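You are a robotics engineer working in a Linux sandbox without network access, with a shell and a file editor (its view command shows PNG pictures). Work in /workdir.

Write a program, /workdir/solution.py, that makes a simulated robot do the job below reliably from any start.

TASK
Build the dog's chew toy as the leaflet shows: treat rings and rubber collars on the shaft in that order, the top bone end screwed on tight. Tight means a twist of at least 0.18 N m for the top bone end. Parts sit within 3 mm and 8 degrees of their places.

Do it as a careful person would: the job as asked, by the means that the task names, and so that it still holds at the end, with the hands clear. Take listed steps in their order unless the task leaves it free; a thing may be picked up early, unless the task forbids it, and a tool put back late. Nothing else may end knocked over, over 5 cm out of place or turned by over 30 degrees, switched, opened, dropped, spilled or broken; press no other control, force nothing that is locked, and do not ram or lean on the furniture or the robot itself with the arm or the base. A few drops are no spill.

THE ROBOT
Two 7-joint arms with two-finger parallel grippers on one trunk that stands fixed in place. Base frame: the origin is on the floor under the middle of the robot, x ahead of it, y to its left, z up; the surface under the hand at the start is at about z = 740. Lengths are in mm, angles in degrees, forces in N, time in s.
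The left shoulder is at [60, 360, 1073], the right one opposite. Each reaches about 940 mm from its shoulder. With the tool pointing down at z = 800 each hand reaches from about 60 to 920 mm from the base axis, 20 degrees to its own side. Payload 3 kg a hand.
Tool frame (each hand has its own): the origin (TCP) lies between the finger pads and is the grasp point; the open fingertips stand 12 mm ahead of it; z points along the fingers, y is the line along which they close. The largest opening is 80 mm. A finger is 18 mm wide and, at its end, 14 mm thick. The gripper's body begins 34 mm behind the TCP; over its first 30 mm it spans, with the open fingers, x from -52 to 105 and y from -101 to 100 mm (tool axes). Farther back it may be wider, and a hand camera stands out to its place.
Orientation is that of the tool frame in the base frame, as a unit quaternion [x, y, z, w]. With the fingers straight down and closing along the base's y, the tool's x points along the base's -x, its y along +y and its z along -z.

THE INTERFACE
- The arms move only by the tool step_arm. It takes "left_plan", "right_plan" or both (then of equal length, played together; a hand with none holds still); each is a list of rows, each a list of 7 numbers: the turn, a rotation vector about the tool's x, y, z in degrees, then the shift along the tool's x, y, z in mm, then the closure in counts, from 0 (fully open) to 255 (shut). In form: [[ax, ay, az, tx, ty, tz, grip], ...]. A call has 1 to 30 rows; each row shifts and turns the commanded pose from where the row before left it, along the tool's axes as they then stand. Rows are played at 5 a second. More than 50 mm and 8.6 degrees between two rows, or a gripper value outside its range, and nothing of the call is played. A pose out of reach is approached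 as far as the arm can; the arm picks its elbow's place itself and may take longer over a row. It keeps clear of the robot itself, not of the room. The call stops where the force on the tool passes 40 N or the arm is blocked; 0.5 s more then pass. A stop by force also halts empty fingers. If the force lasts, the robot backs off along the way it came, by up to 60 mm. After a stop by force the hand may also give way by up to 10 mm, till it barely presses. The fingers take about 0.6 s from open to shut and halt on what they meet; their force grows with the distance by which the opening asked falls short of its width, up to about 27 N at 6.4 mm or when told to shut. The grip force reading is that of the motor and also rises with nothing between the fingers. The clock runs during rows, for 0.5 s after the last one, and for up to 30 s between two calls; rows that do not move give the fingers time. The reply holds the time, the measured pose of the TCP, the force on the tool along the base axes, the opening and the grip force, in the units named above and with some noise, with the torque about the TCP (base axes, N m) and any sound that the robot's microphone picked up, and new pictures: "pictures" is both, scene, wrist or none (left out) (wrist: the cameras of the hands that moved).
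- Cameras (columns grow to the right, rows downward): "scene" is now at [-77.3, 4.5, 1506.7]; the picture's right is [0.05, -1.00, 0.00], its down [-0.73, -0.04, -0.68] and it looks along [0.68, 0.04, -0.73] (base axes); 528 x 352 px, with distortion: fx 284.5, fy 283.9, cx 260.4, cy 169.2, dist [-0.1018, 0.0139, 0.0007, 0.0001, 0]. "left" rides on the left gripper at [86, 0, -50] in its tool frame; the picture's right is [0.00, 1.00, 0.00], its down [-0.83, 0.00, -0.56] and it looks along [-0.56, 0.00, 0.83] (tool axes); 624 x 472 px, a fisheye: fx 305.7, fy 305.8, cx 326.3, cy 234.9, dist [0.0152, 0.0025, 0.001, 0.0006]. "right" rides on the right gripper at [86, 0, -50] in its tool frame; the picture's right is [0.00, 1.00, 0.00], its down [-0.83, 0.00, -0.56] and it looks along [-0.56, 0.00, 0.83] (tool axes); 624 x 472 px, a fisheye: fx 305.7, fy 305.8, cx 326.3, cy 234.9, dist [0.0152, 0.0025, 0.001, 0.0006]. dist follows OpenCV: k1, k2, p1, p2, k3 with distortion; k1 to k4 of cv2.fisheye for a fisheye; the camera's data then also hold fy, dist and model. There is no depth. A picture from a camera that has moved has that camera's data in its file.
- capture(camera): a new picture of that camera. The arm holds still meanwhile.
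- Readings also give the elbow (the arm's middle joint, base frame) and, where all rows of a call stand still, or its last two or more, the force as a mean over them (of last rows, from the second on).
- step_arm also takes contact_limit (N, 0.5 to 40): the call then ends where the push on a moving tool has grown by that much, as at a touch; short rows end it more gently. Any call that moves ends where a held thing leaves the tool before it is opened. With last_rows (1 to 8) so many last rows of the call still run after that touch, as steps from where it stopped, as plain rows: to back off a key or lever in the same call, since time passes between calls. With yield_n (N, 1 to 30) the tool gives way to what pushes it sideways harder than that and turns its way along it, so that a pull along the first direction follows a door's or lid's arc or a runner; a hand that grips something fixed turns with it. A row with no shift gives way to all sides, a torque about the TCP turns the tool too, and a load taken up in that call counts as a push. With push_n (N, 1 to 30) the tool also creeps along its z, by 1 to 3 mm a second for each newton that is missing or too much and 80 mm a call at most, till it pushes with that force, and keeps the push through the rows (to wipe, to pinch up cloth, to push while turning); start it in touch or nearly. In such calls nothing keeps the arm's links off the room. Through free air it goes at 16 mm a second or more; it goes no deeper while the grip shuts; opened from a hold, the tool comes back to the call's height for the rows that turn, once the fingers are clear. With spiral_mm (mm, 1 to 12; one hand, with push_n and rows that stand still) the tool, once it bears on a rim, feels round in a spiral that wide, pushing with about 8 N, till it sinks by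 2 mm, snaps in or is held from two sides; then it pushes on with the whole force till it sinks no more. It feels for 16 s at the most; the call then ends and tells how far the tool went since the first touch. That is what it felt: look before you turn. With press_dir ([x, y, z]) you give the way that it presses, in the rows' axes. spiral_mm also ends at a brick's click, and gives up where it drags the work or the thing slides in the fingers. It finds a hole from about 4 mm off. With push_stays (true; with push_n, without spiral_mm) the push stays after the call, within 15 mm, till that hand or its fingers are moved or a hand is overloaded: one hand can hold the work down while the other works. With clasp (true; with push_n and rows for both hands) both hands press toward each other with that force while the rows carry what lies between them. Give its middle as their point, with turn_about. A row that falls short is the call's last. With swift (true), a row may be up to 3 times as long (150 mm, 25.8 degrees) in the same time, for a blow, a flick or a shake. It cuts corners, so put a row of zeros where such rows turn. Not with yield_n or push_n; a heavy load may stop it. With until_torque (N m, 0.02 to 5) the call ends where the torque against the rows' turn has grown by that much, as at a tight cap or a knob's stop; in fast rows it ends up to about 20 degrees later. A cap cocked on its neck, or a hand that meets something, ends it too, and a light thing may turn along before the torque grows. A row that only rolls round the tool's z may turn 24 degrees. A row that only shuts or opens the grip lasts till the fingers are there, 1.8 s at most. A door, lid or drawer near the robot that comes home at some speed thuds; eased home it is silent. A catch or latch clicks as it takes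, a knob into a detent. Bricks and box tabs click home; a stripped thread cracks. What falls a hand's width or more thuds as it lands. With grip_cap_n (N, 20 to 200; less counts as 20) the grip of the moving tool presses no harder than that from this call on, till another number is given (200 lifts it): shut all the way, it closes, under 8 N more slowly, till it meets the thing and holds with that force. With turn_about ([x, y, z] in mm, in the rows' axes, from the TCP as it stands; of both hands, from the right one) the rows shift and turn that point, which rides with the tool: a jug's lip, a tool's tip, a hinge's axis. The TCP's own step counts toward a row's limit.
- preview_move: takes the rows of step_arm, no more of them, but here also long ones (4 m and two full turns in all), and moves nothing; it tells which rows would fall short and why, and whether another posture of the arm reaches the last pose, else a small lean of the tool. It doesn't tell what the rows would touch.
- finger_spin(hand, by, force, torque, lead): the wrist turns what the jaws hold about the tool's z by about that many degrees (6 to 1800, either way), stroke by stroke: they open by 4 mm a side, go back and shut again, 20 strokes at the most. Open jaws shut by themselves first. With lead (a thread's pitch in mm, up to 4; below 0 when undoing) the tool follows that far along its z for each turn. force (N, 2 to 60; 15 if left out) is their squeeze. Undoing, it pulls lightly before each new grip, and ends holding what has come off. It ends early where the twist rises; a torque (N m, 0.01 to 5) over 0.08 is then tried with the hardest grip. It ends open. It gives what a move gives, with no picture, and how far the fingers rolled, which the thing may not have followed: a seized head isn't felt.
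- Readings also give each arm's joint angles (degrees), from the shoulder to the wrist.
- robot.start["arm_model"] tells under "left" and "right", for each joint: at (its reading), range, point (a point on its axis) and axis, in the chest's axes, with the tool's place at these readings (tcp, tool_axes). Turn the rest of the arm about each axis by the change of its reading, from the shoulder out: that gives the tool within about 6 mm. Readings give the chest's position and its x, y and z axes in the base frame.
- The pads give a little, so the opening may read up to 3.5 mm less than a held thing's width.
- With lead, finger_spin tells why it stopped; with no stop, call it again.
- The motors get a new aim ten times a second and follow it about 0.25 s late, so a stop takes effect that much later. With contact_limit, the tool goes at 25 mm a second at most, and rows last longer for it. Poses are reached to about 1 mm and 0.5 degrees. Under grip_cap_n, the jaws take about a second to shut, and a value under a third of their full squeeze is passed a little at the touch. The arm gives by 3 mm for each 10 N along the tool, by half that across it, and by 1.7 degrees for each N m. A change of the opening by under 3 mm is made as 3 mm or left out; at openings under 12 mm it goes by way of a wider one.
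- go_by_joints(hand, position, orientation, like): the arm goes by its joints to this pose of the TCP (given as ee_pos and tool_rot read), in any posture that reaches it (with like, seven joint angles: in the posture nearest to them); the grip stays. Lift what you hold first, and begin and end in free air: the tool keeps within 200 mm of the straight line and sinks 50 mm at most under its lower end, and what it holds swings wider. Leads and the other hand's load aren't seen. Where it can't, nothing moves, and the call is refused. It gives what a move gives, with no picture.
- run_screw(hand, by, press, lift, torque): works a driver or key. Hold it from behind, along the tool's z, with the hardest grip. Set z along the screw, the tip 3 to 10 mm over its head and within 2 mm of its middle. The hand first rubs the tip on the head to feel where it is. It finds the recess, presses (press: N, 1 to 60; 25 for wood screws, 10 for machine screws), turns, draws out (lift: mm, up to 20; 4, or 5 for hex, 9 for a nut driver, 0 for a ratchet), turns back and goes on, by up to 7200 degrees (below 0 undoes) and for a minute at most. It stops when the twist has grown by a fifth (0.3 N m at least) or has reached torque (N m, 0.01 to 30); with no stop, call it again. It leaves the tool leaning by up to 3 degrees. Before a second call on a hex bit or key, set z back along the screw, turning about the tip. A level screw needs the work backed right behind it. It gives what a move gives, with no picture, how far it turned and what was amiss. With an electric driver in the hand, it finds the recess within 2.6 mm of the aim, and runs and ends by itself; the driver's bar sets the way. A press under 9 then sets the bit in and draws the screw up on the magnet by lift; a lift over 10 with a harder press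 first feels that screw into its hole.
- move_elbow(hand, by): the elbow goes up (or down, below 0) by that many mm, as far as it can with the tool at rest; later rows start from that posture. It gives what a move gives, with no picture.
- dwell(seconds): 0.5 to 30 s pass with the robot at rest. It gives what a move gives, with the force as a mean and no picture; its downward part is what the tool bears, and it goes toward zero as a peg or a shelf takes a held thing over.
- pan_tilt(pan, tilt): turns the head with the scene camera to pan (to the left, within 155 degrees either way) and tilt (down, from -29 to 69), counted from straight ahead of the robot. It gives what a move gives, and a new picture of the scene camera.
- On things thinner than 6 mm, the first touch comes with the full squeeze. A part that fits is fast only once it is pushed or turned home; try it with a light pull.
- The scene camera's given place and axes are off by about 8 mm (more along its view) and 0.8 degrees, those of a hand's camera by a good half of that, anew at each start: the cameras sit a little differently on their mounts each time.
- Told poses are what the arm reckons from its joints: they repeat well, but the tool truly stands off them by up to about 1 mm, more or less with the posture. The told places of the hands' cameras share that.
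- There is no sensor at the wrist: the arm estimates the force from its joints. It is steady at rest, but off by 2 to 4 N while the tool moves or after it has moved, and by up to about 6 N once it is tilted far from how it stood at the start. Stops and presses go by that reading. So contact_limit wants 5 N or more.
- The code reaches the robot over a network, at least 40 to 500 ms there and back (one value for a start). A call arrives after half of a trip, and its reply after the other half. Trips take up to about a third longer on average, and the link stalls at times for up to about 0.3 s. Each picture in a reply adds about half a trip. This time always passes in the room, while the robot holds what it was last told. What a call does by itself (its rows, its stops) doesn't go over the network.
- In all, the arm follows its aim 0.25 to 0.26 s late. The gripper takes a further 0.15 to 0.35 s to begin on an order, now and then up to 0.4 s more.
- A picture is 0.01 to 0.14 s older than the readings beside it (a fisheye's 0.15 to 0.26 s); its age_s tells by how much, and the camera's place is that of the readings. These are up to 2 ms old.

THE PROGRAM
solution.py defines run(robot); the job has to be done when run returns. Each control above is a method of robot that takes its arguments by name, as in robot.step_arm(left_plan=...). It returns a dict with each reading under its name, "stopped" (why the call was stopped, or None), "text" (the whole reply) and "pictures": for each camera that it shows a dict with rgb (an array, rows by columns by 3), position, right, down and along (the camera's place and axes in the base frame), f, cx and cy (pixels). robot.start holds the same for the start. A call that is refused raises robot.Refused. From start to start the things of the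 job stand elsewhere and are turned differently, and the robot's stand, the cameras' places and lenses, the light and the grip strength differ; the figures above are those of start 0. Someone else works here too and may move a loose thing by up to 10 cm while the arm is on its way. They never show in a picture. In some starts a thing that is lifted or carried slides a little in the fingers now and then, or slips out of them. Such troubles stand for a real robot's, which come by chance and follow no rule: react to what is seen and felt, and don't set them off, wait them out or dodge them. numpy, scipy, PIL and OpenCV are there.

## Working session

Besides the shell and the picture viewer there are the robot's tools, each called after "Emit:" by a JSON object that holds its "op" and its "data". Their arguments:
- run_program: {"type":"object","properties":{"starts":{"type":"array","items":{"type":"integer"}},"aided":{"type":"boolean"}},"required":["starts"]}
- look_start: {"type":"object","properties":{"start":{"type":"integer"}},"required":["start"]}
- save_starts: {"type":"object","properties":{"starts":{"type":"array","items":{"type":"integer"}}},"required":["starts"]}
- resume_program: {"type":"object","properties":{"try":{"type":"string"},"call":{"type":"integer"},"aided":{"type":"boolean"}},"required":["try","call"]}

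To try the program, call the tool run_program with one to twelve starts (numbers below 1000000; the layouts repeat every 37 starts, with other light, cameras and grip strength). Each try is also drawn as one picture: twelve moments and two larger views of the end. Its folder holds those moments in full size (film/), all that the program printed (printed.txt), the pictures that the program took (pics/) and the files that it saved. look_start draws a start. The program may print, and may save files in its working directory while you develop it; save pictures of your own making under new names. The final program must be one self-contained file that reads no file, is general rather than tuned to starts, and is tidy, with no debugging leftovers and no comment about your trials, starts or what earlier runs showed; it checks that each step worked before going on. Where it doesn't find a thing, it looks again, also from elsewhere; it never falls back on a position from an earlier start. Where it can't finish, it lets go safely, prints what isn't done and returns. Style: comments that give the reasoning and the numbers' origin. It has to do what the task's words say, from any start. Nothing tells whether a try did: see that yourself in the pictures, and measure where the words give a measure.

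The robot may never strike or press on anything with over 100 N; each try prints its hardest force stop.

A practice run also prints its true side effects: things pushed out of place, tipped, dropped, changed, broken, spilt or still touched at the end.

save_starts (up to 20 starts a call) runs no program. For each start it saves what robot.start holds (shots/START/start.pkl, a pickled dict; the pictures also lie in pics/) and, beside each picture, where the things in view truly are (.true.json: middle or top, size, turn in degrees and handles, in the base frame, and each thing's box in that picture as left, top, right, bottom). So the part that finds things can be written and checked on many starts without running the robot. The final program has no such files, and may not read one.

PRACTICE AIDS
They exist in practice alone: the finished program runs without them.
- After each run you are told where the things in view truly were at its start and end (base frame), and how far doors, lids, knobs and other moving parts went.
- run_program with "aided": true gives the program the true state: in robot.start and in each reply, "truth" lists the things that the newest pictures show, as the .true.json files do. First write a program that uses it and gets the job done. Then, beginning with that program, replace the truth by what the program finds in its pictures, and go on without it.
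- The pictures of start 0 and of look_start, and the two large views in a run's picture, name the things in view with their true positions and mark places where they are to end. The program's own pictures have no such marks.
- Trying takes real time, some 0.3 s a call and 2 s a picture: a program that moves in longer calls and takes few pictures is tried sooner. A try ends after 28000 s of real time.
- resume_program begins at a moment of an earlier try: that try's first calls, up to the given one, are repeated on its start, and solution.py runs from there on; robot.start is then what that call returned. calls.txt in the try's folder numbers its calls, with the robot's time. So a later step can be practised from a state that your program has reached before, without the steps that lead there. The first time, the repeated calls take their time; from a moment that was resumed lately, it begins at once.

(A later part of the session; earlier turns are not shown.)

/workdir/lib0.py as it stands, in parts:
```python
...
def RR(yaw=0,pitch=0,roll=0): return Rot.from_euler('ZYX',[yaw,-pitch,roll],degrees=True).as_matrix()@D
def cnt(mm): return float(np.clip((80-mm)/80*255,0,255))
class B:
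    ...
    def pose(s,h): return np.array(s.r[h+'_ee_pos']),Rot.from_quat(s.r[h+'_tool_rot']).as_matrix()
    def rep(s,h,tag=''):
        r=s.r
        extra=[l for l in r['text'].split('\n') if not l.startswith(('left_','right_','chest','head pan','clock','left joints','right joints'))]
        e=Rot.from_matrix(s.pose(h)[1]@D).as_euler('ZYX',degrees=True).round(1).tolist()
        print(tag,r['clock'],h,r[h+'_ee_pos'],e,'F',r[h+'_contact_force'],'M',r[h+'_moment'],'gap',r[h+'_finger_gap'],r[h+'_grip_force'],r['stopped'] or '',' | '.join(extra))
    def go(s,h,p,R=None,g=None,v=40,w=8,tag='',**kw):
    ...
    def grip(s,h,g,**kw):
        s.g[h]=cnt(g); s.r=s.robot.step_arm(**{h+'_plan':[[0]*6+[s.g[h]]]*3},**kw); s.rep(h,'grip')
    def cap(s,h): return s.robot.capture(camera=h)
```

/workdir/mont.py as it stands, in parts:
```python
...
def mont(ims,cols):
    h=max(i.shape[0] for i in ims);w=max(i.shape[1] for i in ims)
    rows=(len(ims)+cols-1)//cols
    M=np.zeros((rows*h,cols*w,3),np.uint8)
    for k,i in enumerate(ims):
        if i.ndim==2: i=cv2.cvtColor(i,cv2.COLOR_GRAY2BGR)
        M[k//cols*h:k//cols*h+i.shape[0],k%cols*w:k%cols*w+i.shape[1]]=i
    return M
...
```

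Emit:
{"op": "resume_program", "data": {"try": "runs/006_start0", "call": 118, "aided": true}}

```text
start 0: the program ran to its end; ended at 248 s after 27 calls; force stops 0; side effects: gnaw end is still touched; picture: runs/008_start0/film.png
truly, at the start (base frame, mm): bone shaft middle [635.0, 45.0, 819.0], turned -91.0 degrees; rawhide ring middle [734.0, -166.0, 756.0], turned -116.0 degrees; blue rubber collar middle [546.0, 86.0, 759.0], turned -93.0 degrees; sweet potato ring middle [729.0, 211.0, 756.0], turned 5.0 degrees; green rubber collar middle [558.0, -237.0, 759.0], turned -133.0 degrees; sweet potato ring middle [548.0, -33.0, 756.0], turned 124.0 degrees; purple rubber collar middle [586.0, 190.0, 759.0], turned 94.0 degrees; rawhide ring middle [642.0, -149.0, 756.0], turned 96.0 degrees; red rubber collar middle [721.0, -64.0, 759.0], turned 99.0 degrees; top bone end middle [808.0, -65.0, 765.0], turned -112.0 degrees; chew toy parts board middle [685.0, 44.0, 746.0], turned -91.0 degrees
truly, at the end (base frame, mm): bone shaft middle [638.0, 44.0, 819.0], turned -105.0 degrees; rawhide ring middle [638.0, 44.0, 854.0], turned -124.0 degrees; blue rubber collar middle [639.0, 44.0, 795.0], turned -99.0 degrees; sweet potato ring middle [638.0, 44.0, 807.0], turned -8.0 degrees; green rubber collar middle [638.0, 45.0, 818.0], turned -145.0 degrees; sweet potato ring middle [638.0, 44.0, 830.0], turned 117.0 degrees; purple rubber collar middle [637.0, 45.0, 842.0], turned 88.0 degrees; rawhide ring middle [639.0, 44.0, 783.0], turned 82.0 degrees; red rubber collar middle [637.0, 44.0, 866.0], turned 89.0 degrees; top bone end middle [636.0, 44.0, 896.0], turned 52.0 degrees; chew toy parts board middle [685.0, 44.0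, 746.0], turned -91.0 degrees; chew toy leaflet middle [1011.0, -99.0, 873.0], turned -94.0 degrees; carton leaflet middle [1031.0, 360.0, 873.0], turned 90.0 degrees
e tool got
grip 219.0 right [740.4, -89.8, 780.6] [89.4, -0.2, 0.2] F [-0.7, 0.5, 0.1] M [0.01, -0.17, 0.06] gap 60.2 0.1  
 221.3 right [739.9, -89.9, 768.3] [88.9, -0.2, -0.1] F [0.3, 0.5, -0.6] M [0.04, 0.15, 0.15] gap 60.2 0.0  
grip 223.1 right [740.0, -89.9, 768.4] [89.0, -0.2, 0.0] F [0.4, 0.3, -0.4] M [0.04, 0.21, 0.13] gap 33.6 27.0  
 225.7 right [738.8, -89.4, 929.6] [88.9, 0.3, -0.2] F [-0.5, 0.8, -0.2] M [-0.07, -0.16, -0.03] gap 33.6 27.0  
 227.6 right [635.0, 45.4, 931.1] [88.9, 0.1, -0.2] F [0.0, -0.5, -0.6] M [0.04, -0.03, 0.01] gap 33.6 27.1  
[('bone shaft', [635.0, 45.0, 819.0], -91.0, 0), ('top bone end', [636.0, 47.0, 928.0], -91.0, 0)]
 229.9 right [635.6, 44.4, 909.2] [88.9, -0.4, -0.1] F [-1.0, -0.1, -0.4] M [-0.05, -0.2, 0.12] gap 33.6 27.8  
[('bone shaft', [635.0, 45.0, 819.0], -91.0, 0), ('top bone end', [636.0, 47.0, 906.0], -91.0, 0)]
 232.5 right [636.2, 44.7, 902.1] [88.9, 0.2, 0.4] F [-1.8, 0.5, -0.4] M [-0.08, -0.05, 0.16] gap 33.6 27.5 stopped in row 8 (right hand): the force on the tool changed by as much as was asked; the commanded pose now lies on the row's line, as far along as the tool got stopped in row 8 (right hand): the force on the tool changed by as much as was asked; the commanded pose now lies on the row's line, as far along as the tool got
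[('bone shaft', [635.0, 45.0, 819.0], -91.0, 0), ('top bone end', [637.0, 47.0, 899.0], -91.0, 1)]
turn 235.9 right [636.9, 46.0, 899.5] [-91.5, 0.2, 0.4] F [1.4, 1.7, 4.2] M [0.2, -0.38, 0.17] gap 33.6 27.2  
[('bone shaft', [639.0, 44.0, 819.0], -104.0, 1), ('top bone end', [638.0, 43.0, 896.0], 88.0, 1)]
grip 238.3 right [636.8, 46.1, 899.5] [-91.7, 0.2, 0.4] F [-1.3, 0.1, 0.0] M [-0.09, -0.11, 0.22] gap 59.5 0.1  
 239.4 right [636.1, 44.8, 930.8] [-91.2, 0.2, -0.0] F [-0.3, 0.7, -0.1] M [-0.03, -0.02, 0.09] gap 59.5 0.1  
 243.8 right [635.2, 44.5, 900.3] [89.1, -0.1, 0.2] F [-0.9, 0.7, -0.7] M [-0.03, -0.06, -0.01] gap 59.5 0.1  
grip 245.7 right [635.4, 44.6, 900.5] [89.1, -0.1, 0.2] F [-0.5, 0.3, 1.6] M [-0.06, -0.03, 0.01] gap 33.6 26.8  
turn 247.3 right [635.6, 44.4, 900.1] [53.5, -0.0, 0.3] F [0.0, 0.6, 0.6] M [0.15, -0.05, 0.08] gap 33.6 27.0 stopped in row 3 (right hand): the torque grew by the amount asked; the commanded pose is now the measured one stopped in row 3 (right hand): the torque grew by the amount asked; the commanded pose is now the measured one
[('bone shaft', [638.0, 44.0, 819.0], -105.0, 1), ('top bone end', [636.0, 44.0, 896.0], 52.0, 1)]
```

```bash
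cd /workdir; cut -c1-330 runs/008_start0/printed.txt | grep -v "^grip" | head -60
```

```text
 200.9 left [640.4, 220.6, 870.2] [-90.1, -39.8, 0.2] F [-0.5, 1.8, 0.4] M [-0.39, -0.15, 0.06] gap 65.0 0.0  
 203.8 right [807.9, -64.8, 900.5] [68.2, 0.1, -0.2] F [-1.5, 1.1, -0.9] M [-0.18, -0.13, 0.05] gap 60.5 0.1  
 205.9 right [807.4, -64.9, 800.8] [67.8, -0.2, -0.1] F [0.4, -0.5, 0.4] M [0.08, -0.01, 0.16] gap 60.5 0.1  
 207.9 right [805.0, -66.3, 780.5] [68.0, -0.1, -0.1] F [-0.9, -0.6, -0.8] M [0.11, -0.08, 0.04] gap 60.5 0.1  
 211.8 right [807.5, -64.2, 800.0] [67.8, -0.1, 0.1] F [0.7, -0.2, -0.6] M [0.02, 0.18, 0.1] gap 33.0 26.8  
 214.3 right [741.7, -89.5, 799.8] [89.1, 0.3, 0.2] F [0.3, 1.2, -0.6] M [-0.23, 0.04, 0.18] gap 33.0 27.6  
 217.5 right [740.4, -89.9, 780.6] [89.4, -0.2, 0.2] F [-0.7, 0.5, 0.0] M [0.01, -0.17, 0.07] gap 33.0 27.0 stopped in row 13 (right hand): the force on the tool changed by as much as was asked; the commanded pose now lies on the row's line, as far along as the tool got stopped in row 13 (right hand): the force on the tool chang
 221.3 right [739.9, -89.9, 768.3] [88.9, -0.2, -0.1] F [0.3, 0.5, -0.6] M [0.04, 0.15, 0.15] gap 60.2 0.0  
 225.7 right [738.8, -89.4, 929.6] [88.9, 0.3, -0.2] F [-0.5, 0.8, -0.2] M [-0.07, -0.16, -0.03] gap 33.6 27.0  
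 227.6 right [635.0, 45.4, 931.1] [88.9, 0.1, -0.2] F [0.0, -0.5, -0.6] M [0.04, -0.03, 0.01] gap 33.6 27.1  
[('bone shaft', [635.0, 45.0, 819.0], -91.0, 0), ('top bone end', [636.0, 47.0, 928.0], -91.0, 0)]
 229.9 right [635.6, 44.4, 909.2] [88.9, -0.4, -0.1] F [-1.0, -0.1, -0.4] M [-0.05, -0.2, 0.12] gap 33.6 27.8  
[('bone shaft', [635.0, 45.0, 819.0], -91.0, 0), ('top bone end', [636.0, 47.0, 906.0], -91.0, 0)]
 232.5 right [636.2, 44.7, 902.1] [88.9, 0.2, 0.4] F [-1.8, 0.5, -0.4] M [-0.08, -0.05, 0.16] gap 33.6 27.5 stopped in row 8 (right hand): the force on the tool changed by as much as was asked; the commanded pose now lies on the row's line, as far along as the tool got stopped in row 8 (right hand): the force on the tool changed
[('bone shaft', [635.0, 45.0, 819.0], -91.0, 0), ('top bone end', [637.0, 47.0, 899.0], -91.0, 1)]
turn 235.9 right [636.9, 46.0, 899.5] [-91.5, 0.2, 0.4] F [1.4, 1.7, 4.2] M [0.2, -0.38, 0.17] gap 33.6 27.2  
[('bone shaft', [639.0, 44.0, 819.0], -104.0, 1), ('top bone end', [638.0, 43.0, 896.0], 88.0, 1)]
 239.4 right [636.1, 44.8, 930.8] [-91.2, 0.2, -0.0] F [-0.3, 0.7, -0.1] M [-0.03, -0.02, 0.09] gap 59.5 0.1  
 243.8 right [635.2, 44.5, 900.3] [89.1, -0.1, 0.2] F [-0.9, 0.7, -0.7] M [-0.03, -0.06, -0.01] gap 59.5 0.1  
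turn 247.3 right [635.6, 44.4, 900.1] [53.5, -0.0, 0.3] F [0.0, 0.6, 0.6] M [0.15, -0.05, 0.08] gap 33.6 27.0 stopped in row 3 (right hand): the torque grew by the amount asked; the commanded pose is now the measured one stopped in row 3 (right hand): the torque grew by the amount asked; the commanded pose is now the measured on
[('bone shaft', [638.0, 44.0, 819.0], -105.0, 1), ('top bone end', [636.0, 44.0, 896.0], 52.0, 1)]
```

```bash
cd /workdir; cat runs/008_start0/calls.txt | tail -14; sed -i 's/extra=\[l for l in/extra=[l[:90] for l in/; s/r\[.stopped.\] or .., *//' lib0.py; sed -i "s/,r\['stopped'\] or '',/,/" lib0.py; cat > e3.py <<'E'
def run(robot):
    b=B(robot); b.g={'left':cnt(65),'right':255}
    h='right'
    def tr(c):
        r=b.cap(c); T={t['name']:t for t in r['truth'] if 'bone' in t['name']}; print('   ',[(t['centre'],t['yaw'],t['tilt']) for t in T.values()]); return T
    b.rep(h)
    for i in range(16):
        p,R=b.pose(h)
        b.grip(h,60)
        b.go(h,p+[0,0,35]); T=tr('left')['top bone end']
        yaw=(T['yaw']-20)%180+20
        y0=Rot.from_matrix(b.pose(h)[1]@D).as_euler('ZYX',degrees=True)[0]
        b.r=robot.step_arm(right_plan=[[0,0,-(yaw-y0)/12,0,0,0,b.g[h]]]*12)
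        b.go(h,[*T['centre'][:2],T['centre'][2]+3],RR(yaw),v=10,contact_limit=5)
        b.grip(h,0)
        for k in range(2):
            b.r=robot.step_arm(right_plan=[[0,0,10,0,0,0,255]]*9,push_n=10,until_torque=0.35); b.rep(h,'turn')
            stop=b.r['stopped']
            if stop: break
        if stop: break
    tr('left')
E
cat lib0.py e3.py > solution.py
```

```text
132 227.8 s capture
133 229.9 s step_arm
134 230.1 s capture
135 232.5 s step_arm
136 232.7 s capture
137 235.9 s step_arm
138 236.1 s capture
139 238.3 s step_arm
140 239.4 s step_arm
141 241.7 s step_arm
142 243.8 s step_arm
143 245.7 s step_arm
144 247.3 s step_arm
145 247.5 s capture
```

Emit:
{"op": "resume_program", "data": {"try": "runs/008_start0", "call": 137, "aided": true}}

```text
start 0: the program ran to its end; ended at 491 s after 129 calls; force stops 0; side effects: gnaw end is still touched; picture: runs/009_start0/film.png
truly, at the start (base frame, mm): bone shaft middle [635.0, 45.0, 819.0], turned -91.0 degrees; rawhide ring middle [734.0, -166.0, 756.0], turned -116.0 degrees; blue rubber collar middle [546.0, 86.0, 759.0], turned -93.0 degrees; sweet potato ring middle [729.0, 211.0, 756.0], turned 5.0 degrees; green rubber collar middle [558.0, -237.0, 759.0], turned -133.0 degrees; sweet potato ring middle [548.0, -33.0, 756.0], turned 124.0 degrees; purple rubber collar middle [586.0, 190.0, 759.0], turned 94.0 degrees; rawhide ring middle [642.0, -149.0, 756.0], turned 96.0 degrees; red rubber collar middle [721.0, -64.0, 759.0], turned 99.0 degrees; top bone end middle [808.0, -65.0, 765.0], turned -112.0 degrees; chew toy parts board middle [685.0, 44.0, 746.0], turned -91.0 degrees
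truly, at the end (base frame, mm): bone shaft middle [664.0, 32.0, 819.0], turned 172.0 degrees; rawhide ring middle [664.0, 32.0, 854.0], turned 148.0 degrees; blue rubber collar middle [664.0, 32.0, 794.0], turned 178.0 degrees; sweet potato ring middle [664.0, 32.0, 806.0], turned -92.0 degrees; green rubber collar middle [664.0, 32.0, 818.0], turned 131.0 degrees; sweet potato ring middle [664.0, 32.0, 830.0], turned 32.0 degrees; purple rubber collar middle [664.0, 32.0, 842.0], turned 2.0 degrees; rawhide ring middle [664.0, 32.0, 782.0], turned -2.0 degrees; red rubber collar middle [664.0, 32.0, 866.0], turned 1.0 degrees; top bone end middle [664.0, 32.0, 887.0], turned 146.0 degrees; chew toy parts board middle [685.0, 45.0, 746.0], turned -91.0 degrees; chew toy leaflet middle [1011.0, -99.0, 873.0], turned -94.0 degrees; carton leaflet middle [1031.0, 360.0, 873.0], turned 90.0 degrees
, -0.3, -0.2] F [-0.7, -2.6, 9.4] M [0.0, -0.26, 0.11] gap 33.6 27.2 
turn 441.9 right [654.8, 36.5, 887.8] [-62.3, -0.1, 0.3] F [-0.8, -1.1, 11.3] M [-0.11, -0.08, 0.13] gap 33.3 26.4 
grip 444.0 right [654.8, 36.4, 887.8] [-62.4, -0.1, 0.3] F [-0.3, 0.3, 0.9] M [-0.01, 0.0, 0.0] gap 60.5 0.0 
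 445.2 right [653.7, 36.7, 916.1] [-62.4, 0.1, -0.1] F [-0.2, 0.0, -0.2] M [0.06, -0.14, -0.02] gap 60.5 0.2 
    [([656.0, 35.0, 819.0], -32.0, 0), ([656.0, 35.0, 887.0], -56.0, 0)]
 450.4 right [655.7, 35.3, 889.6] [123.8, -0.3, 0.0] F [-1.0, -0.3, 1.1] M [-0.08, -0.27, -0.04] gap 60.5 0.0 
grip 452.3 right [655.6, 35.3, 889.6] [123.8, -0.1, -0.1] F [-1.3, -0.4, 1.1] M [-0.06, -0.32, -0.04] gap 33.6 26.9 
turn 456.0 right [656.5, 35.7, 888.7] [34.0, -0.6, 0.1] F [-1.8, -1.5, 9.4] M [-0.23, -0.24, 0.11] gap 33.6 26.8 
turn 458.9 right [656.7, 35.9, 887.5] [-55.9, -0.0, 0.4] F [-0.1, -1.6, 11.8] M [-0.13, 0.17, 0.12] gap 33.6 26.7 
grip 461.0 right [656.8, 35.8, 887.5] [-56.1, -0.0, 0.4] F [-1.1, 0.1, 1.3] M [-0.04, -0.03, 0.06] gap 60.5 0.1 
 462.1 right [655.5, 35.5, 916.5] [-55.9, 0.0, 0.3] F [-0.6, 0.9, -0.2] M [-0.02, -0.18, 0.07] gap 60.5 0.0 
    [([658.0, 35.0, 819.0], 154.0, 0), ([658.0, 35.0, 887.0], 129.0, 0)]
 467.4 right [658.5, 35.5, 890.3] [128.9, -0.0, -0.1] F [-1.6, 1.0, 0.3] M [-0.09, -0.25, 0.03] gap 60.5 0.1 
grip 469.6 right [658.4, 35.5, 890.3] [128.9, 0.0, -0.3] F [-1.8, 0.8, 0.3] M [-0.04, -0.32, 0.06] gap 33.6 27.0 
turn 473.3 right [660.2, 34.9, 889.2] [39.2, -0.6, 0.0] F [1.3, 0.0, 8.8] M [-0.11, -0.18, 0.28] gap 33.6 27.6 
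turn 475.8 right [660.0, 35.4, 887.7] [-50.9, -0.0, 0.3] F [-1.9, 0.4, 10.7] M [-0.26, -0.11, 0.06] gap 33.3 27.1 
grip 478.0 right [659.9, 35.2, 887.7] [-51.0, -0.0, 0.3] F [-1.4, 0.8, 0.6] M [-0.25, -0.16, -0.07] gap 60.5 0.1 
 479.1 right [658.9, 35.3, 916.4] [-51.0, -0.0, 0.3] F [0.0, 0.8, 0.0] M [0.04, 0.06, -0.08] gap 60.5 0.0 
    [([661.0, 34.0, 819.0], -20.0, 0), ([661.0, 34.0, 887.0], -45.0, 0)]
 484.3 right [661.1, 33.8, 890.9] [134.6, 0.2, -0.1] F [-0.5, 0.1, -1.1] M [-0.02, 0.06, 0.13] gap 60.5 0.1 
grip 486.1 right [661.2, 33.8, 891.0] [134.6, 0.3, 0.0] F [-0.2, 0.2, -1.2] M [-0.03, 0.08, 0.12] gap 33.6 27.2 
turn 488.5 right [662.4, 34.3, 889.0] [45.0, -0.4, -0.3] F [0.9, 0.5, 9.6] M [-0.05, -0.12, 0.13] gap 33.6 26.5 
turn 491.0 right [662.5, 33.4, 887.1] [-45.0, -0.3, -0.0] F [-2.5, 0.0, 10.3] M [-0.33, -0.05, 0.12] gap 33.0 27.4 
    [([664.0, 32.0, 819.0], 172.0, 0), ([664.0, 32.0, 887.0], 146.0, 0)]
```

```bash
cd /workdir; cut -c1-230 runs/009_start0/printed.txt | grep -E "^turn|^    " | head -60
```

```text
    [([639.0, 44.0, 819.0], -104.0, 0), ([639.0, 44.0, 896.0], 87.0, 0)]
turn 249.5 right [639.9, 44.2, 898.8] [-3.2, -0.1, -0.1] F [-3.0, -0.3, 9.4] M [-0.18, -0.05, 0.15] gap 33.6 26.9 
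turn 252.0 right [639.4, 45.0, 897.6] [-93.0, 0.1, 0.1] F [-0.9, 0.6, 9.5] M [-0.13, -0.05, 0.09] gap 33.6 27.6 
    [([640.0, 44.0, 819.0], -106.0, 0), ([640.0, 44.0, 894.0], -92.0, 0)]
turn 264.9 right [640.3, 44.1, 896.8] [-2.5, -0.0, -0.1] F [-1.6, -0.7, 8.4] M [-0.19, 0.01, 0.15] gap 33.6 27.1 
turn 267.4 right [639.9, 45.0, 895.9] [-92.4, -0.4, -0.1] F [-1.9, 0.9, 9.2] M [-0.06, -0.02, 0.08] gap 33.6 27.8 
    [([641.0, 44.0, 819.0], -107.0, 0), ([641.0, 44.0, 893.0], 88.0, 0)]
turn 280.4 right [641.6, 44.5, 895.2] [-2.6, 0.0, 0.2] F [-2.8, -2.6, 11.1] M [-0.37, 0.03, -0.05] gap 33.6 27.0 
turn 282.9 right [640.5, 45.5, 894.2] [-92.3, 0.2, 0.3] F [-0.5, 1.1, 8.0] M [-0.04, 0.0, 0.13] gap 33.6 27.4 
    [([641.0, 45.0, 819.0], -109.0, 0), ([641.0, 45.0, 892.0], -92.0, 0)]
turn 296.1 right [641.1, 45.3, 894.8] [-1.9, -0.2, 0.0] F [-1.9, -2.3, 9.5] M [-0.05, -0.14, 0.02] gap 33.6 27.1 
turn 298.6 right [640.9, 45.6, 893.9] [-92.3, 0.1, 0.1] F [-2.8, -0.5, 7.1] M [0.09, -0.02, 0.14] gap 33.6 26.4 
    [([641.0, 45.0, 819.0], -111.0, 0), ([641.0, 45.0, 891.0], 88.0, 0)]
turn 311.8 right [641.8, 45.7, 893.5] [-2.5, -0.1, -0.1] F [-3.3, -1.2, 10.3] M [-0.38, 0.08, 0.14] gap 33.6 26.9 
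turn 314.3 right [641.4, 46.0, 892.9] [-92.6, 0.1, -0.1] F [-2.8, -2.4, 9.2] M [-0.16, 0.04, 0.15] gap 33.6 27.6 
    [([642.0, 46.0, 819.0], -112.0, 0), ([642.0, 46.0, 890.0], -93.0, 0)]
turn 327.3 right [642.7, 45.5, 892.4] [-3.6, -0.3, 0.2] F [-1.8, 0.0, 9.6] M [-0.44, 0.05, 0.16] gap 33.6 26.8 
turn 329.9 right [642.1, 46.6, 891.3] [-93.6, 0.4, 0.1] F [-2.3, 0.3, 10.4] M [-0.15, 0.04, 0.04] gap 33.6 27.3 
    [([642.0, 46.0, 819.0], -113.0, 0), ([642.0, 46.0, 888.0], 87.0, 0)]
turn 342.6 right [643.2, 46.1, 890.2] [-3.7, -0.5, -0.2] F [-2.9, -0.9, 9.0] M [-0.32, -0.01, 0.06] gap 33.6 26.4 
turn 345.1 right [644.5, 47.3, 889.0] [-93.4, 0.3, 0.2] F [0.4, 2.6, 10.7] M [-0.17, -0.03, 0.0] gap 33.6 27.6 
    [([645.0, 47.0, 819.0], -120.0, 0), ([645.0, 47.0, 887.0], -93.0, 0)]
turn 358.6 right [645.7, 46.4, 888.6] [-3.1, -0.2, 0.2] F [0.2, 0.7, 8.5] M [-0.35, -0.09, 0.18] gap 33.6 27.1 
turn 361.1 right [645.4, 46.9, 887.4] [-93.0, 0.1, 0.1] F [0.3, -0.8, 11.2] M [-0.17, 0.1, 0.17] gap 33.6 27.9 
    [([646.0, 45.0, 819.0], 111.0, 0), ([646.0, 45.0, 887.0], 90.0, 0)]
turn 373.8 right [646.6, 45.0, 888.4] [0.1, -0.3, -0.1] F [-1.1, -0.6, 8.5] M [-0.18, -0.05, 0.2] gap 33.6 27.0 
turn 376.3 right [645.9, 44.8, 886.9] [-90.0, 0.1, -0.1] F [-1.4, -1.7, 11.1] M [-0.13, 0.24, 0.11] gap 33.6 26.8 
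    [([647.0, 43.0, 819.0], -62.0, 0), ([647.0, 43.0, 887.0], -84.0, 0)]
turn 389.0 right [649.1, 42.2, 888.7] [5.8, -0.5, 0.2] F [1.6, 0.4, 8.1] M [-0.35, -0.23, 0.21] gap 33.6 27.2 
turn 391.5 right [648.3, 42.2, 886.9] [-84.1, 0.4, -0.1] F [-0.7, 0.4, 8.4] M [-0.32, -0.07, 0.13] gap 33.3 26.9 
    [([649.0, 40.0, 819.0], 127.0, 0), ([649.0, 40.0, 887.0], 104.0, 0)]
turn 405.4 right [651.0, 40.2, 889.2] [14.0, -0.2, -0.1] F [2.5, 0.5, 10.3] M [-0.14, 0.11, 0.1] gap 33.6 27.4 
turn 408.4 right [650.1, 39.4, 887.4] [-75.9, -0.1, 0.1] F [-0.7, -0.7, 8.8] M [-0.02, -0.07, 0.13] gap 33.3 25.9 
    [([652.0, 37.0, 819.0], -45.0, 0), ([652.0, 37.0, 887.0], -68.0, 0)]
turn 422.7 right [653.3, 38.1, 888.3] [21.7, -0.5, 0.1] F [0.1, 0.6, 10.0] M [-0.14, -0.21, 0.22] gap 33.6 26.4 
turn 425.3 right [652.3, 37.5, 887.2] [-68.2, 0.2, 0.0] F [-0.7, -0.8, 10.9] M [-0.2, 0.18, 0.13] gap 33.3 27.2 
    [([653.0, 36.0, 819.0], 142.0, 0), ([653.0, 36.0, 887.0], 118.0, 0)]
turn 439.0 right [654.7, 35.8, 889.3] [27.7, -0.3, -0.2] F [-0.7, -2.6, 9.4] M [0.0, -0.26, 0.11] gap 33.6 27.2 
turn 441.9 right [654.8, 36.5, 887.8] [-62.3, -0.1, 0.3] F [-0.8, -1.1, 11.3] M [-0.11, -0.08, 0.13] gap 33.3 26.4 
    [([656.0, 35.0, 819.0], -32.0, 0), ([656.0, 35.0, 887.0], -56.0, 0)]
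turn 456.0 right [656.5, 35.7, 888.7] [34.0, -0.6, 0.1] F [-1.8, -1.5, 9.4] M [-0.23, -0.24, 0.11] gap 33.6 26.8 
turn 458.9 right [656.7, 35.9, 887.5] [-55.9, -0.0, 0.4] F [-0.1, -1.6, 11.8] M [-0.13, 0.17, 0.12] gap 33.6 26.7 
    [([658.0, 35.0, 819.0], 154.0, 0), ([658.0, 35.0, 887.0], 129.0, 0)]
turn 473.3 right [660.2, 34.9, 889.2] [39.2, -0.6, 0.0] F [1.3, 0.0, 8.8] M [-0.11, -0.18, 0.28] gap 33.6 27.6 
turn 475.8 right [660.0, 35.4, 887.7] [-50.9, -0.0, 0.3] F [-1.9, 0.4, 10.7] M [-0.26, -0.11, 0.06] gap 33.3 27.1 
    [([661.0, 34.0, 819.0], -20.0, 0), ([661.0, 34.0, 887.0], -45.0, 0)]
turn 488.5 right [662.4, 34.3, 889.0] [45.0, -0.4, -0.3] F [0.9, 0.5, 9.6] M [-0.05, -0.12, 0.13] gap 33.6 26.5 
turn 491.0 right [662.5, 33.4, 887.1] [-45.0, -0.3, -0.0] F [-2.5, 0.0, 10.3] M [-0.33, -0.05, 0.12] gap 33.0 27.4 
    [([664.0, 32.0, 819.0], 172.0, 0), ([664.0, 32.0, 887.0], 146.0, 0)]
```

```bash
cd /workdir; grep -E " 35[0-9]\.| 36[0-5]\." runs/009_start0/calls.txt; cat > e3.py <<'E'
def run(robot):
    b=B(robot); b.g={'left':cnt(65),'right':255}
    h='right'
    def tr(c):
        r=b.cap(c); T={t['name']:t for t in r['truth'] if 'bone' in t['name']}; print('    ',[(t['centre'],t['yaw'],t['tilt']) for t in T.values()]); return T
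    def regrip():
        p,R=b.pose(h)
        b.grip(h,60)
        b.go(h,p+[0,0,35]); T=tr('left')['top bone end']
        yaw=(T['yaw']-20)%180+20
        y0=Rot.from_matrix(b.pose(h)[1]@D).as_euler('ZYX',degrees=True)[0]
        b.r=robot.step_arm(right_plan=[[0,0,-(yaw+30-y0)/12,0,0,0,b.g[h]]]*12)
        for i in range(6):
            b.r=robot.step_arm(right_plan=[[0,0,2.5,0,0,0,b.g[h]]]*2+[[0]*6+[b.g[h]]]*3); b.rep(h,'turnfree')
        b.go(h,[*T['centre'][:2],T['centre'][2]+3],RR(yaw),v=10,contact_limit=5)
        b.grip(h,0)
    for P in (10,20,30):
        regrip()
        for k in range(8):
            b.r=robot.step_arm(right_plan=[[0,0,2.5,0,0,0,255]]*2+[[0]*6+[255]]*3,push_n=P); b.rep(h,'turn%d'%P)
            if k%2: tr('left')
    regrip()
E
cat lib0.py e3.py > solution.py
```

```text
197 352.0 s step_arm
198 354.0 s step_arm
199 355.9 s step_arm
200 358.6 s step_arm
201 361.1 s step_arm
202 363.2 s step_arm
203 364.3 s step_arm
204 364.5 s capture
```

Emit:
{"op": "resume_program", "data": {"try": "runs/009_start0", "call": 201, "aided": true}}

```text
start 0: the program ran to its end; ended at 487 s after 84 calls; force stops 0; side effects: none; picture: runs/010_start0/film.png
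truly, at the start (base frame, mm): bone shaft middle [635.0, 45.0, 819.0], turned -91.0 degrees; rawhide ring middle [734.0, -166.0, 756.0], turned -116.0 degrees; blue rubber collar middle [546.0, 86.0, 759.0], turned -93.0 degrees; sweet potato ring middle [729.0, 211.0, 756.0], turned 5.0 degrees; green rubber collar middle [558.0, -237.0, 759.0], turned -133.0 degrees; sweet potato ring middle [548.0, -33.0, 756.0], turned 124.0 degrees; purple rubber collar middle [586.0, 190.0, 759.0], turned 94.0 degrees; rawhide ring middle [642.0, -149.0, 756.0], turned 96.0 degrees; red rubber collar middle [721.0, -64.0, 759.0], turned 99.0 degrees; top bone end middle [808.0, -65.0, 765.0], turned -112.0 degrees; chew toy parts board middle [685.0, 44.0, 746.0], turned -91.0 degrees
truly, at the end (base frame, mm): bone shaft middle [595.0, 61.0, 778.0], turned 86.0 degrees; rawhide ring middle [559.0, 63.0, 777.0], turned 86.0 degrees; blue rubber collar middle [619.0, 59.0, 777.0], turned 86.0 degrees; sweet potato ring middle [607.0, 60.0, 777.0], turned -94.0 degrees; green rubber collar middle [595.0, 60.0, 777.0], turned 86.0 degrees; sweet potato ring middle [583.0, 61.0, 777.0], turned -94.0 degrees; purple rubber collar middle [571.0, 62.0, 777.0], turned -94.0 degrees; rawhide ring middle [631.0, 58.0, 777.0], turned -94.0 degrees; red rubber collar middle [548.0, 64.0, 777.0], turned -94.0 degrees; top bone end middle [527.0, 66.0, 778.0], turned 86.0 degrees; chew toy parts board middle [685.0, 44.0, 746.0], turned -91.0 degrees; chew toy leaflet middle [1011.0, -99.0, 873.0], turned -94.0 degrees; carton leaflet middle [1031.0, 360.0, 873.0], turned 90.0 degrees
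 -0.2, -0.0] F [-1.4, 1.0, 0.1] M [-0.19, -0.2, -0.01] gap 33.6 27.0 
turn30 453.4 right [652.7, 48.4, 887.3] [19.0, -0.6, 0.1] F [-6.6, -1.4, 25.8] M [-0.24, -0.11, -0.15] gap 33.6 26.7 
turn30 455.1 right [653.3, 49.3, 886.9] [14.3, -0.9, 0.0] F [-6.3, -0.3, 30.5] M [0.0, -0.14, 0.12] gap 33.6 26.6 
     [([653.0, 49.0, 819.0], 40.0, 0), ([653.0, 49.0, 887.0], 15.0, 0)]
turn30 457.0 right [653.8, 50.1, 887.1] [9.4, -1.0, 0.0] F [-1.9, 1.9, 29.1] M [-0.13, -0.3, 0.07] gap 33.6 27.0 
turn30 458.7 right [654.9, 49.7, 886.9] [4.4, -1.0, 0.1] F [0.9, 3.2, 27.9] M [-0.18, -0.27, 0.16] gap 33.6 27.2 
     [([655.0, 49.0, 819.0], 31.0, 0), ([655.0, 49.0, 887.0], 5.0, 0)]
turn30 460.6 right [656.1, 48.6, 887.0] [-0.9, -1.3, 0.1] F [2.8, 1.3, 30.9] M [-0.43, -0.07, 0.06] gap 33.6 26.9 
turn30 462.4 right [656.6, 47.7, 886.9] [-5.6, -1.3, -0.1] F [2.5, -0.6, 31.0] M [-0.35, -0.16, 0.12] gap 33.6 27.2 
     [([657.0, 47.0, 819.0], 22.0, 0), ([657.0, 47.0, 887.0], -5.0, 0)]
turn30 464.3 right [656.7, 46.9, 887.0] [-10.9, -1.2, -0.2] F [1.4, -1.4, 30.4] M [-0.57, -0.08, 0.23] gap 33.6 27.1 
turn30 466.0 right [656.6, 46.0, 887.1] [-15.9, -0.9, -0.1] F [3.6, -2.7, 30.3] M [-0.51, 0.1, 0.3] gap 33.6 27.4 
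     [([657.0, 46.0, 819.0], 13.0, 0), ([657.0, 46.0, 887.0], -15.0, 0)]
grip 468.4 right [656.8, 45.8, 887.2] [-16.0, -0.8, -0.1] F [-1.6, 0.4, -0.2] M [0.07, -0.17, 0.0] gap 59.5 0.0 
 469.5 right [651.5, 46.0, 902.0] [-16.0, -0.3, -0.3] F [-1.7, 0.0, 0.2] M [0.03, -0.24, 0.09] gap 59.5 0.0 
     [([657.0, 46.0, 819.0], 13.0, 0), ([657.0, 46.0, 887.0], -15.0, 0)]
turnfree 474.6 right [651.6, 46.0, 902.0] [-170.2, 0.2, 0.4] F [-0.7, 0.1, -0.1] M [-0.06, -0.07, 0.07] gap 59.5 0.0 
turnfree 476.3 right [651.6, 46.0, 901.9] [-175.0, 0.2, 0.4] F [-1.2, 0.0, 0.0] M [-0.07, -0.07, 0.08] gap 59.5 0.0 
turnfree 477.9 right [651.7, 45.7, 901.8] [-180.0, 0.2, 0.3] F [-0.7, 1.0, 0.3] M [-0.14, -0.08, 0.06] gap 59.5 0.0 
turnfree 479.7 right [651.7, 45.7, 901.6] [175.0, 0.2, 0.3] F [-0.4, 0.7, -0.3] M [0.04, -0.04, 0.02] gap 59.5 0.1 
turnfree 481.4 right [651.6, 46.1, 901.5] [170.1, 0.1, -0.0] F [-2.0, 0.0, -0.7] M [-0.06, -0.25, 0.09] gap 59.5 0.0 
turnfree 483.1 right [651.8, 45.9, 902.1] [164.8, 0.1, -0.0] F [-1.5, 0.7, 0.1] M [0.0, -0.19, 0.07] gap 59.5 0.0 
 484.5 right [657.2, 46.1, 889.8] [164.8, 0.1, -0.0] F [-0.2, 0.6, -0.9] M [-0.1, 0.04, 0.19] gap 59.5 0.1 
grip 486.6 right [657.2, 46.0, 889.9] [164.8, 0.1, -0.0] F [0.1, 0.4, -0.9] M [-0.09, 0.07, 0.19] gap 0.0 20.9
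```

```bash
cd /workdir; cut -c1-200 runs/010_start0/printed.txt | grep -E "^turn|^    " | sed 's/right //; s/gap.*//' | head -70
```

```text
     [([646.0, 45.0, 819.0], 111.0, 0), ([646.0, 45.0, 887.0], 90.0, 0)]
turnfree 369.4 [644.7, 46.6, 916.8] [115.2, 0.0, 0.3] F [-0.1, 0.7, -0.3] M [-0.06, -0.07, -0.06] 
turnfree 371.1 [644.5, 46.7, 916.7] [110.0, -0.1, 0.3] F [-0.9, -0.1, 0.2] M [0.08, -0.13, -0.02] 
turnfree 372.8 [644.6, 46.5, 916.6] [105.3, 0.0, 0.3] F [-0.5, 0.5, -0.7] M [-0.34, -0.08, 0.06] 
turnfree 374.6 [644.6, 46.4, 916.4] [100.2, -0.0, 0.3] F [-1.8, 0.8, -1.0] M [-0.11, -0.18, -0.02] 
turnfree 376.3 [644.5, 46.5, 916.8] [94.9, -0.0, 0.3] F [-0.3, 0.3, -1.4] M [-0.04, -0.13, 0.04] 
turnfree 378.0 [644.5, 46.4, 916.6] [90.3, -0.0, 0.3] F [-0.4, 1.8, 0.0] M [-0.21, 0.0, 0.1] 
turn10 383.3 [646.3, 46.4, 890.1] [85.1, -0.1, -0.1] F [-2.1, 1.4, 9.5] M [-0.22, 0.11, 0.1] 
turn10 385.0 [646.6, 46.3, 890.1] [79.7, -0.4, -0.3] F [-0.8, 1.0, 10.5] M [-0.29, -0.04, 0.07] 
     [([648.0, 46.0, 819.0], 101.0, 0), ([647.0, 46.0, 887.0], 80.0, 0)]
turn10 387.0 [646.5, 45.8, 890.0] [75.0, -0.5, -0.3] F [-1.5, -0.3, 10.2] M [-0.25, 0.06, 0.16] 
turn10 388.7 [646.3, 46.5, 889.8] [70.1, -0.4, -0.2] F [-2.1, -0.4, 10.5] M [-0.22, 0.0, -0.01] 
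     [([647.0, 47.0, 819.0], 92.0, 0), ([647.0, 47.0, 887.0], 70.0, 0)]
turn10 390.6 [647.1, 47.1, 889.9] [64.8, -0.4, -0.5] F [1.0, 2.0, 10.3] M [0.03, -0.03, 0.06] 
turn10 392.3 [647.9, 46.5, 889.9] [59.8, -0.4, -0.4] F [0.3, 0.5, 9.5] M [-0.07, -0.29, 0.17] 
     [([649.0, 46.0, 819.0], 83.0, 0), ([649.0, 46.0, 887.0], 60.0, 0)]
turn10 394.2 [647.6, 46.0, 889.8] [54.8, -0.5, -0.3] F [0.2, -1.4, 10.8] M [-0.07, -0.14, -0.01] 
turn10 395.9 [647.2, 46.2, 889.9] [50.1, -0.6, -0.1] F [-1.4, -0.5, 10.9] M [-0.14, -0.17, 0.13] 
     [([648.0, 46.0, 819.0], 73.0, 0), ([648.0, 46.0, 887.0], 50.0, 0)]
     [([648.0, 46.0, 819.0], 73.0, 0), ([648.0, 46.0, 887.0], 50.0, 0)]
turnfree 404.6 [646.0, 45.3, 918.5] [75.0, -0.4, -0.3] F [-1.9, 0.3, 0.2] M [-0.08, -0.26, 0.04] 
turnfree 406.3 [646.2, 45.1, 918.4] [70.2, -0.3, -0.4] F [-0.2, 0.4, -0.5] M [-0.06, 0.01, 0.02] 
turnfree 408.0 [646.1, 45.2, 918.2] [65.3, -0.3, -0.3] F [-1.7, -0.6, -0.2] M [0.04, -0.3, -0.14] 
turnfree 409.7 [646.4, 45.3, 918.2] [60.1, -0.3, -0.2] F [-1.3, 1.0, -0.6] M [-0.16, -0.26, 0.02] 
turnfree 411.4 [646.3, 45.4, 918.2] [55.5, -0.3, -0.2] F [-1.4, 1.9, -0.9] M [-0.24, -0.15, -0.17] 
turnfree 413.1 [646.5, 45.1, 918.0] [50.3, -0.3, -0.2] F [-2.3, -0.1, -0.1] M [0.22, -0.2, 0.1] 
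turn20 418.4 [648.1, 47.9, 890.5] [45.0, -0.5, 0.0] F [-4.3, 0.4, 20.9] M [-0.2, -0.08, 0.07] 
turn20 420.1 [648.1, 48.4, 889.2] [40.1, -0.1, 0.1] F [-4.3, 0.2, 19.6] M [0.05, -0.07, 0.09] 
     [([649.0, 48.0, 819.0], 67.0, 0), ([649.0, 48.0, 887.0], 44.0, 0)]
turn20 422.1 [648.9, 48.4, 888.1] [35.0, -0.2, 0.2] F [-4.4, 0.4, 19.5] M [-0.19, -0.16, 0.06] 
turn20 423.8 [649.1, 48.6, 887.3] [30.0, -0.6, 0.3] F [-5.3, -0.2, 20.3] M [0.11, -0.1, 0.06] 
     [([649.0, 48.0, 819.0], 66.0, 0), ([650.0, 48.0, 887.0], 43.0, 0)]
turn20 425.7 [649.2, 49.1, 887.2] [25.5, -0.7, 0.2] F [-2.7, 1.9, 20.2] M [-0.06, -0.17, 0.16] 
turn20 427.4 [649.9, 48.7, 887.0] [20.2, -0.6, 0.1] F [-0.2, 2.2, 20.6] M [0.02, -0.06, 0.09] 
     [([651.0, 48.0, 819.0], 58.0, 0), ([651.0, 48.0, 887.0], 34.0, 0)]
turn20 429.4 [650.6, 47.6, 887.0] [15.1, -0.7, 0.0] F [2.6, 0.7, 19.5] M [-0.31, 0.0, 0.04] 
turn20 431.1 [650.8, 46.8, 886.9] [10.2, -0.7, 0.1] F [3.3, 0.9, 20.0] M [-0.3, -0.08, 0.12] 
     [([652.0, 46.0, 819.0], 49.0, 0), ([652.0, 46.0, 887.0], 24.0, 0)]
     [([652.0, 46.0, 819.0], 49.0, 0), ([652.0, 46.0, 887.0], 24.0, 0)]
turnfree 439.9 [648.0, 46.5, 909.3] [48.9, 0.2, 0.1] F [-0.4, -0.2, -0.4] M [0.01, -0.16, 0.02] 
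turnfree 441.6 [648.1, 46.4, 909.3] [43.9, 0.2, 0.1] F [-1.7, 0.4, -0.8] M [0.0, -0.24, 0.08] 
turnfree 443.2 [648.2, 46.3, 909.2] [38.9, 0.2, 0.2] F [-1.6, 1.4, 0.0] M [-0.2, -0.1, -0.03] 
turnfree 444.9 [648.0, 46.6, 909.1] [33.7, 0.2, 0.1] F [-0.5, 0.0, -0.9] M [0.02, 0.04, 0.05] 
turnfree 446.6 [648.0, 46.6, 909.1] [28.8, 0.2, 0.2] F [-0.7, 0.4, -0.5] M [0.0, -0.09, 0.17] 
turnfree 448.3 [648.3, 46.3, 909.1] [23.9, 0.2, 0.2] F [-0.6, 0.1, -0.4] M [-0.09, -0.17, -0.02] 
turn30 453.4 [652.7, 48.4, 887.3] [19.0, -0.6, 0.1] F [-6.6, -1.4, 25.8] M [-0.24, -0.11, -0.15] 
turn30 455.1 [653.3, 49.3, 886.9] [14.3, -0.9, 0.0] F [-6.3, -0.3, 30.5] M [0.0, -0.14, 0.12] 
     [([653.0, 49.0, 819.0], 40.0, 0), ([653.0, 49.0, 887.0], 15.0, 0)]
turn30 457.0 [653.8, 50.1, 887.1] [9.4, -1.0, 0.0] F [-1.9, 1.9, 29.1] M [-0.13, -0.3, 0.07] 
turn30 458.7 [654.9, 49.7, 886.9] [4.4, -1.0, 0.1] F [0.9, 3.2, 27.9] M [-0.18, -0.27, 0.16] 
     [([655.0, 49.0, 819.0], 31.0, 0), ([655.0, 49.0, 887.0], 5.0, 0)]
turn30 460.6 [656.1, 48.6, 887.0] [-0.9, -1.3, 0.1] F [2.8, 1.3, 30.9] M [-0.43, -0.07, 0.06] 
turn30 462.4 [656.6, 47.7, 886.9] [-5.6, -1.3, -0.1] F [2.5, -0.6, 31.0] M [-0.35, -0.16, 0.12] 
     [([657.0, 47.0, 819.0], 22.0, 0), ([657.0, 47.0, 887.0], -5.0, 0)]
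turn30 464.3 [656.7, 46.9, 887.0] [-10.9, -1.2, -0.2] F [1.4, -1.4, 30.4] M [-0.57, -0.08, 0.23] 
turn30 466.0 [656.6, 46.0, 887.1] [-15.9, -0.9, -0.1] F [3.6, -2.7, 30.3] M [-0.51, 0.1, 0.3] 
     [([657.0, 46.0, 819.0], 13.0, 0), ([657.0, 46.0, 887.0], -15.0, 0)]
     [([657.0, 46.0, 819.0], 13.0, 0), ([657.0, 46.0, 887.0], -15.0, 0)]
turnfree 474.6 [651.6, 46.0, 902.0] [-170.2, 0.2, 0.4] F [-0.7, 0.1, -0.1] M [-0.06, -0.07, 0.07] 
turnfree 476.3 [651.6, 46.0, 901.9] [-175.0, 0.2, 0.4] F [-1.2, 0.0, 0.0] M [-0.07, -0.07, 0.08] 
turnfree 477.9 [651.7, 45.7, 901.8] [-180.0, 0.2, 0.3] F [-0.7, 1.0, 0.3] M [-0.14, -0.08, 0.06] 
turnfree 479.7 [651.7, 45.7, 901.6] [175.0, 0.2, 0.3] F [-0.4, 0.7, -0.3] M [0.04, -0.04, 0.02] 
turnfree 481.4 [651.6, 46.1, 901.5] [170.1, 0.1, -0.0] F [-2.0, 0.0, -0.7] M [-0.06, -0.25, 0.09] 
turnfree 483.1 [651.8, 45.9, 902.1] [164.8, 0.1, -0.0] F [-1.5, 0.7, 0.1] M [0.0, -0.19, 0.07] 
```

```bash
cd /workdir; cat > e4.py <<'E'
def run(robot):
    b=B(robot)
    # left camera looks level along -y at the right hand
    b.go('left',[600,130,1020],RR(-90,56))
    p=np.array([600,-60,950.])
    b.go('right',p,RR(0)); b.go('right',p,RR(0)); b.cap('left'); print('POSE',b.r['right_ee_pos'],b.r['right_tool_rot'])
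    b.go('left',[600,90,1000],RR(-90,56)); b.cap('left'); print('POSE',b.r['right_ee_pos'],b.r['right_tool_rot'])
    b.go('left',[600,130,1020],RR(-90,56))
    b.go('right',p,RR(90)); b.cap('left'); print('POSE',b.r['right_ee_pos'],b.r['right_tool_rot'])
    b.go('right',p,RR(-80)); b.cap('left'); print('POSE',b.r['right_ee_pos'],b.r['right_tool_rot'])
E
cat lib0.py e4.py > solution.py
```

```text
(no output)
```

Emit:
{"op": "run_program", "data": {"starts": [0], "aided": true}}

```text
start 0: the program ran to its end; ended at 19 s after 11 calls; force stops 0; side effects: none; picture: runs/011_start0/film.png
truly, at the start (base frame, mm): bone shaft middle [635.0, 45.0, 819.0], turned -91.0 degrees; rawhide ring middle [734.0, -166.0, 756.0], turned -116.0 degrees; blue rubber collar middle [546.0, 86.0, 759.0], turned -93.0 degrees; sweet potato ring middle [729.0, 211.0, 756.0], turned 5.0 degrees; green rubber collar middle [558.0, -237.0, 759.0], turned -133.0 degrees; sweet potato ring middle [548.0, -33.0, 756.0], turned 124.0 degrees; purple rubber collar middle [586.0, 190.0, 759.0], turned 94.0 degrees; rawhide ring middle [642.0, -149.0, 756.0], turned 96.0 degrees; red rubber collar middle [721.0, -64.0, 759.0], turned 99.0 degrees; top bone end middle [808.0, -65.0, 765.0], turned -112.0 degrees; chew toy parts board middle [685.0, 44.0, 746.0], turned -91.0 degrees
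truly, at the end (base frame, mm): bone shaft middle [635.0, 45.0, 819.0], turned -91.0 degrees; rawhide ring middle [734.0, -166.0, 756.0], turned -116.0 degrees; blue rubber collar middle [546.0, 86.0, 759.0], turned -93.0 degrees; sweet potato ring middle [729.0, 211.0, 756.0], turned 5.0 degrees; green rubber collar middle [558.0, -237.0, 759.0], turned -133.0 degrees; sweet potato ring middle [548.0, -33.0, 756.0], turned 124.0 degrees; purple rubber collar middle [586.0, 190.0, 759.0], turned 94.0 degrees; rawhide ring middle [642.0, -149.0, 756.0], turned 96.0 degrees; red rubber collar middle [721.0, -64.0, 759.0], turned 99.0 degrees; top bone end middle [808.0, -65.0, 765.0], turned -112.0 degrees; chew toy parts board middle [685.0, 44.0, 746.0], turned -91.0 degrees; chew toy leaflet middle [1011.0, -99.0, 873.0], turned -94.0 degrees
 3.5 left [599.5, 129.9, 1019.7] [-90.5, -56.2, 0.3] F [-0.9, 0.9, 0.6] M [-0.22, -0.28, 0.17] gap 80.0 0.0 
 5.5 right [600.1, -59.9, 949.8] [-0.2, 0.0, 0.1] F [0.2, 0.5, -0.5] M [-0.02, 0.02, 0.11] gap 80.0 0.0 
 6.6 right [600.1, -60.1, 950.0] [0.2, -0.1, 0.1] F [0.4, 1.0, -0.2] M [-0.06, 0.0, 0.17] gap 80.0 0.1 
POSE [600.1, -60.1, 950.0] [-0.002, 1.0, 0.001, 0.001]
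 8.2 left [600.1, 89.8, 1000.1] [-89.8, -55.7, -0.0] F [-1.0, 1.8, 0.6] M [-0.23, -0.39, 0.26] gap 80.0 0.1 
POSE [600.0, -60.3, 950.0] [-0.002, 1.0, 0.001, 0.001]
 9.8 left [599.9, 129.8, 1020.0] [-89.8, -56.2, 0.1] F [-1.3, -0.2, 0.0] M [-0.19, -0.49, 0.19] gap 80.0 0.1 
 13.1 right [600.1, -60.1, 950.2] [89.9, 0.3, -0.0] F [-1.3, 0.0, -0.7] M [-0.03, -0.18, -0.04] gap 80.0 0.0 
POSE [600.1, -60.1, 950.2] [-0.707, 0.708, -0.002, -0.002]
 18.6 right [599.9, -60.1, 950.3] [-79.9, 0.0, 0.0] F [-0.6, 0.4, 0.3] M [-0.01, -0.06, 0.04] gap 80.0 0.0 
POSE [599.9, -60.1, 950.3] [0.642, 0.767, 0.0, 0.0]
```

```bash
cd /workdir; cat > cam0.py <<'E'
import numpy as np, cv2, json
def load(f):
    d=json.load(open(f[:-4]+'.json')); d['rgb']=cv2.imread(f)[...,::-1].copy(); return d
def proj(d,P):
    R=np.array([d['right'],d['down'],d['along']]); q=(P-np.array(d['position']))@R.T
    r=np.hypot(q[...,0],q[...,1])+1e-9; t=np.arctan2(r,q[...,2]); k=d['dist']
    td=t*(1+k[0]*t**2+k[1]*t**4+k[2]*t**6+k[3]*t**8)
    return np.stack([d['cx']+d['f']*td*q[...,0]/r,d['cy']+d['fy']*td*q[...,1]/r],-1)
def ortho(d,o,u,v,ur,vr,s,grid=20):
    U,V=np.meshgrid(np.arange(ur[0],ur[1],1/s),np.arange(vr[1],vr[0],-1/s))
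    px=proj(d,np.array(o)+U[...,None]*np.array(u)+V[...,None]*np.array(v)).astype(np.float32)
    im=cv2.remap(d['rgb'][...,::-1].copy(),px[...,0],px[...,1],cv2.INTER_CUBIC)
    if grid:
        ov=im.copy()
        for a in range(int(np.ceil(ur[0]/grid))*grid,ur[1],grid):
            x=int((a-ur[0])*s); cv2.line(ov,(x,0),(x,im.shape[0]),(0,0,255),1); cv2.putText(im,str(a),(x+1,12),0,.35,(255,0,0),1); cv2.putText(ov,str(a),(x+1,12),0,.35,(255,0,0),1)
        for a in range(int(np.ceil(vr[0]/grid))*grid,vr[1],grid):
            y=int((vr[1]-a)*s); cv2.line(ov,(0,y),(im.shape[1],y),(0,0,255),1); cv2.putText(im,str(a),(1,y-1),0,.35,(255,0,0),1); cv2.putText(ov,str(a),(1,y-1),0,.35,(255,0,0),1)
        im=cv2.addWeighted(im,.7,ov,.3,0)
    return im
E
python3 -c "
from cam0 import *; from mont import mont; import glob
f=sorted(glob.glob('runs/011_start0/pics/*left.png'))[1:]
ims=[ortho(load(f[i]),[600,-60,950],[-1,0,0],[0,0,1],(-120,120),(-20,200),2.4) for i in (0,2,3)]
cv2.imwrite('v/a.png',mont(ims,3))"
```

```text
(no output)
```

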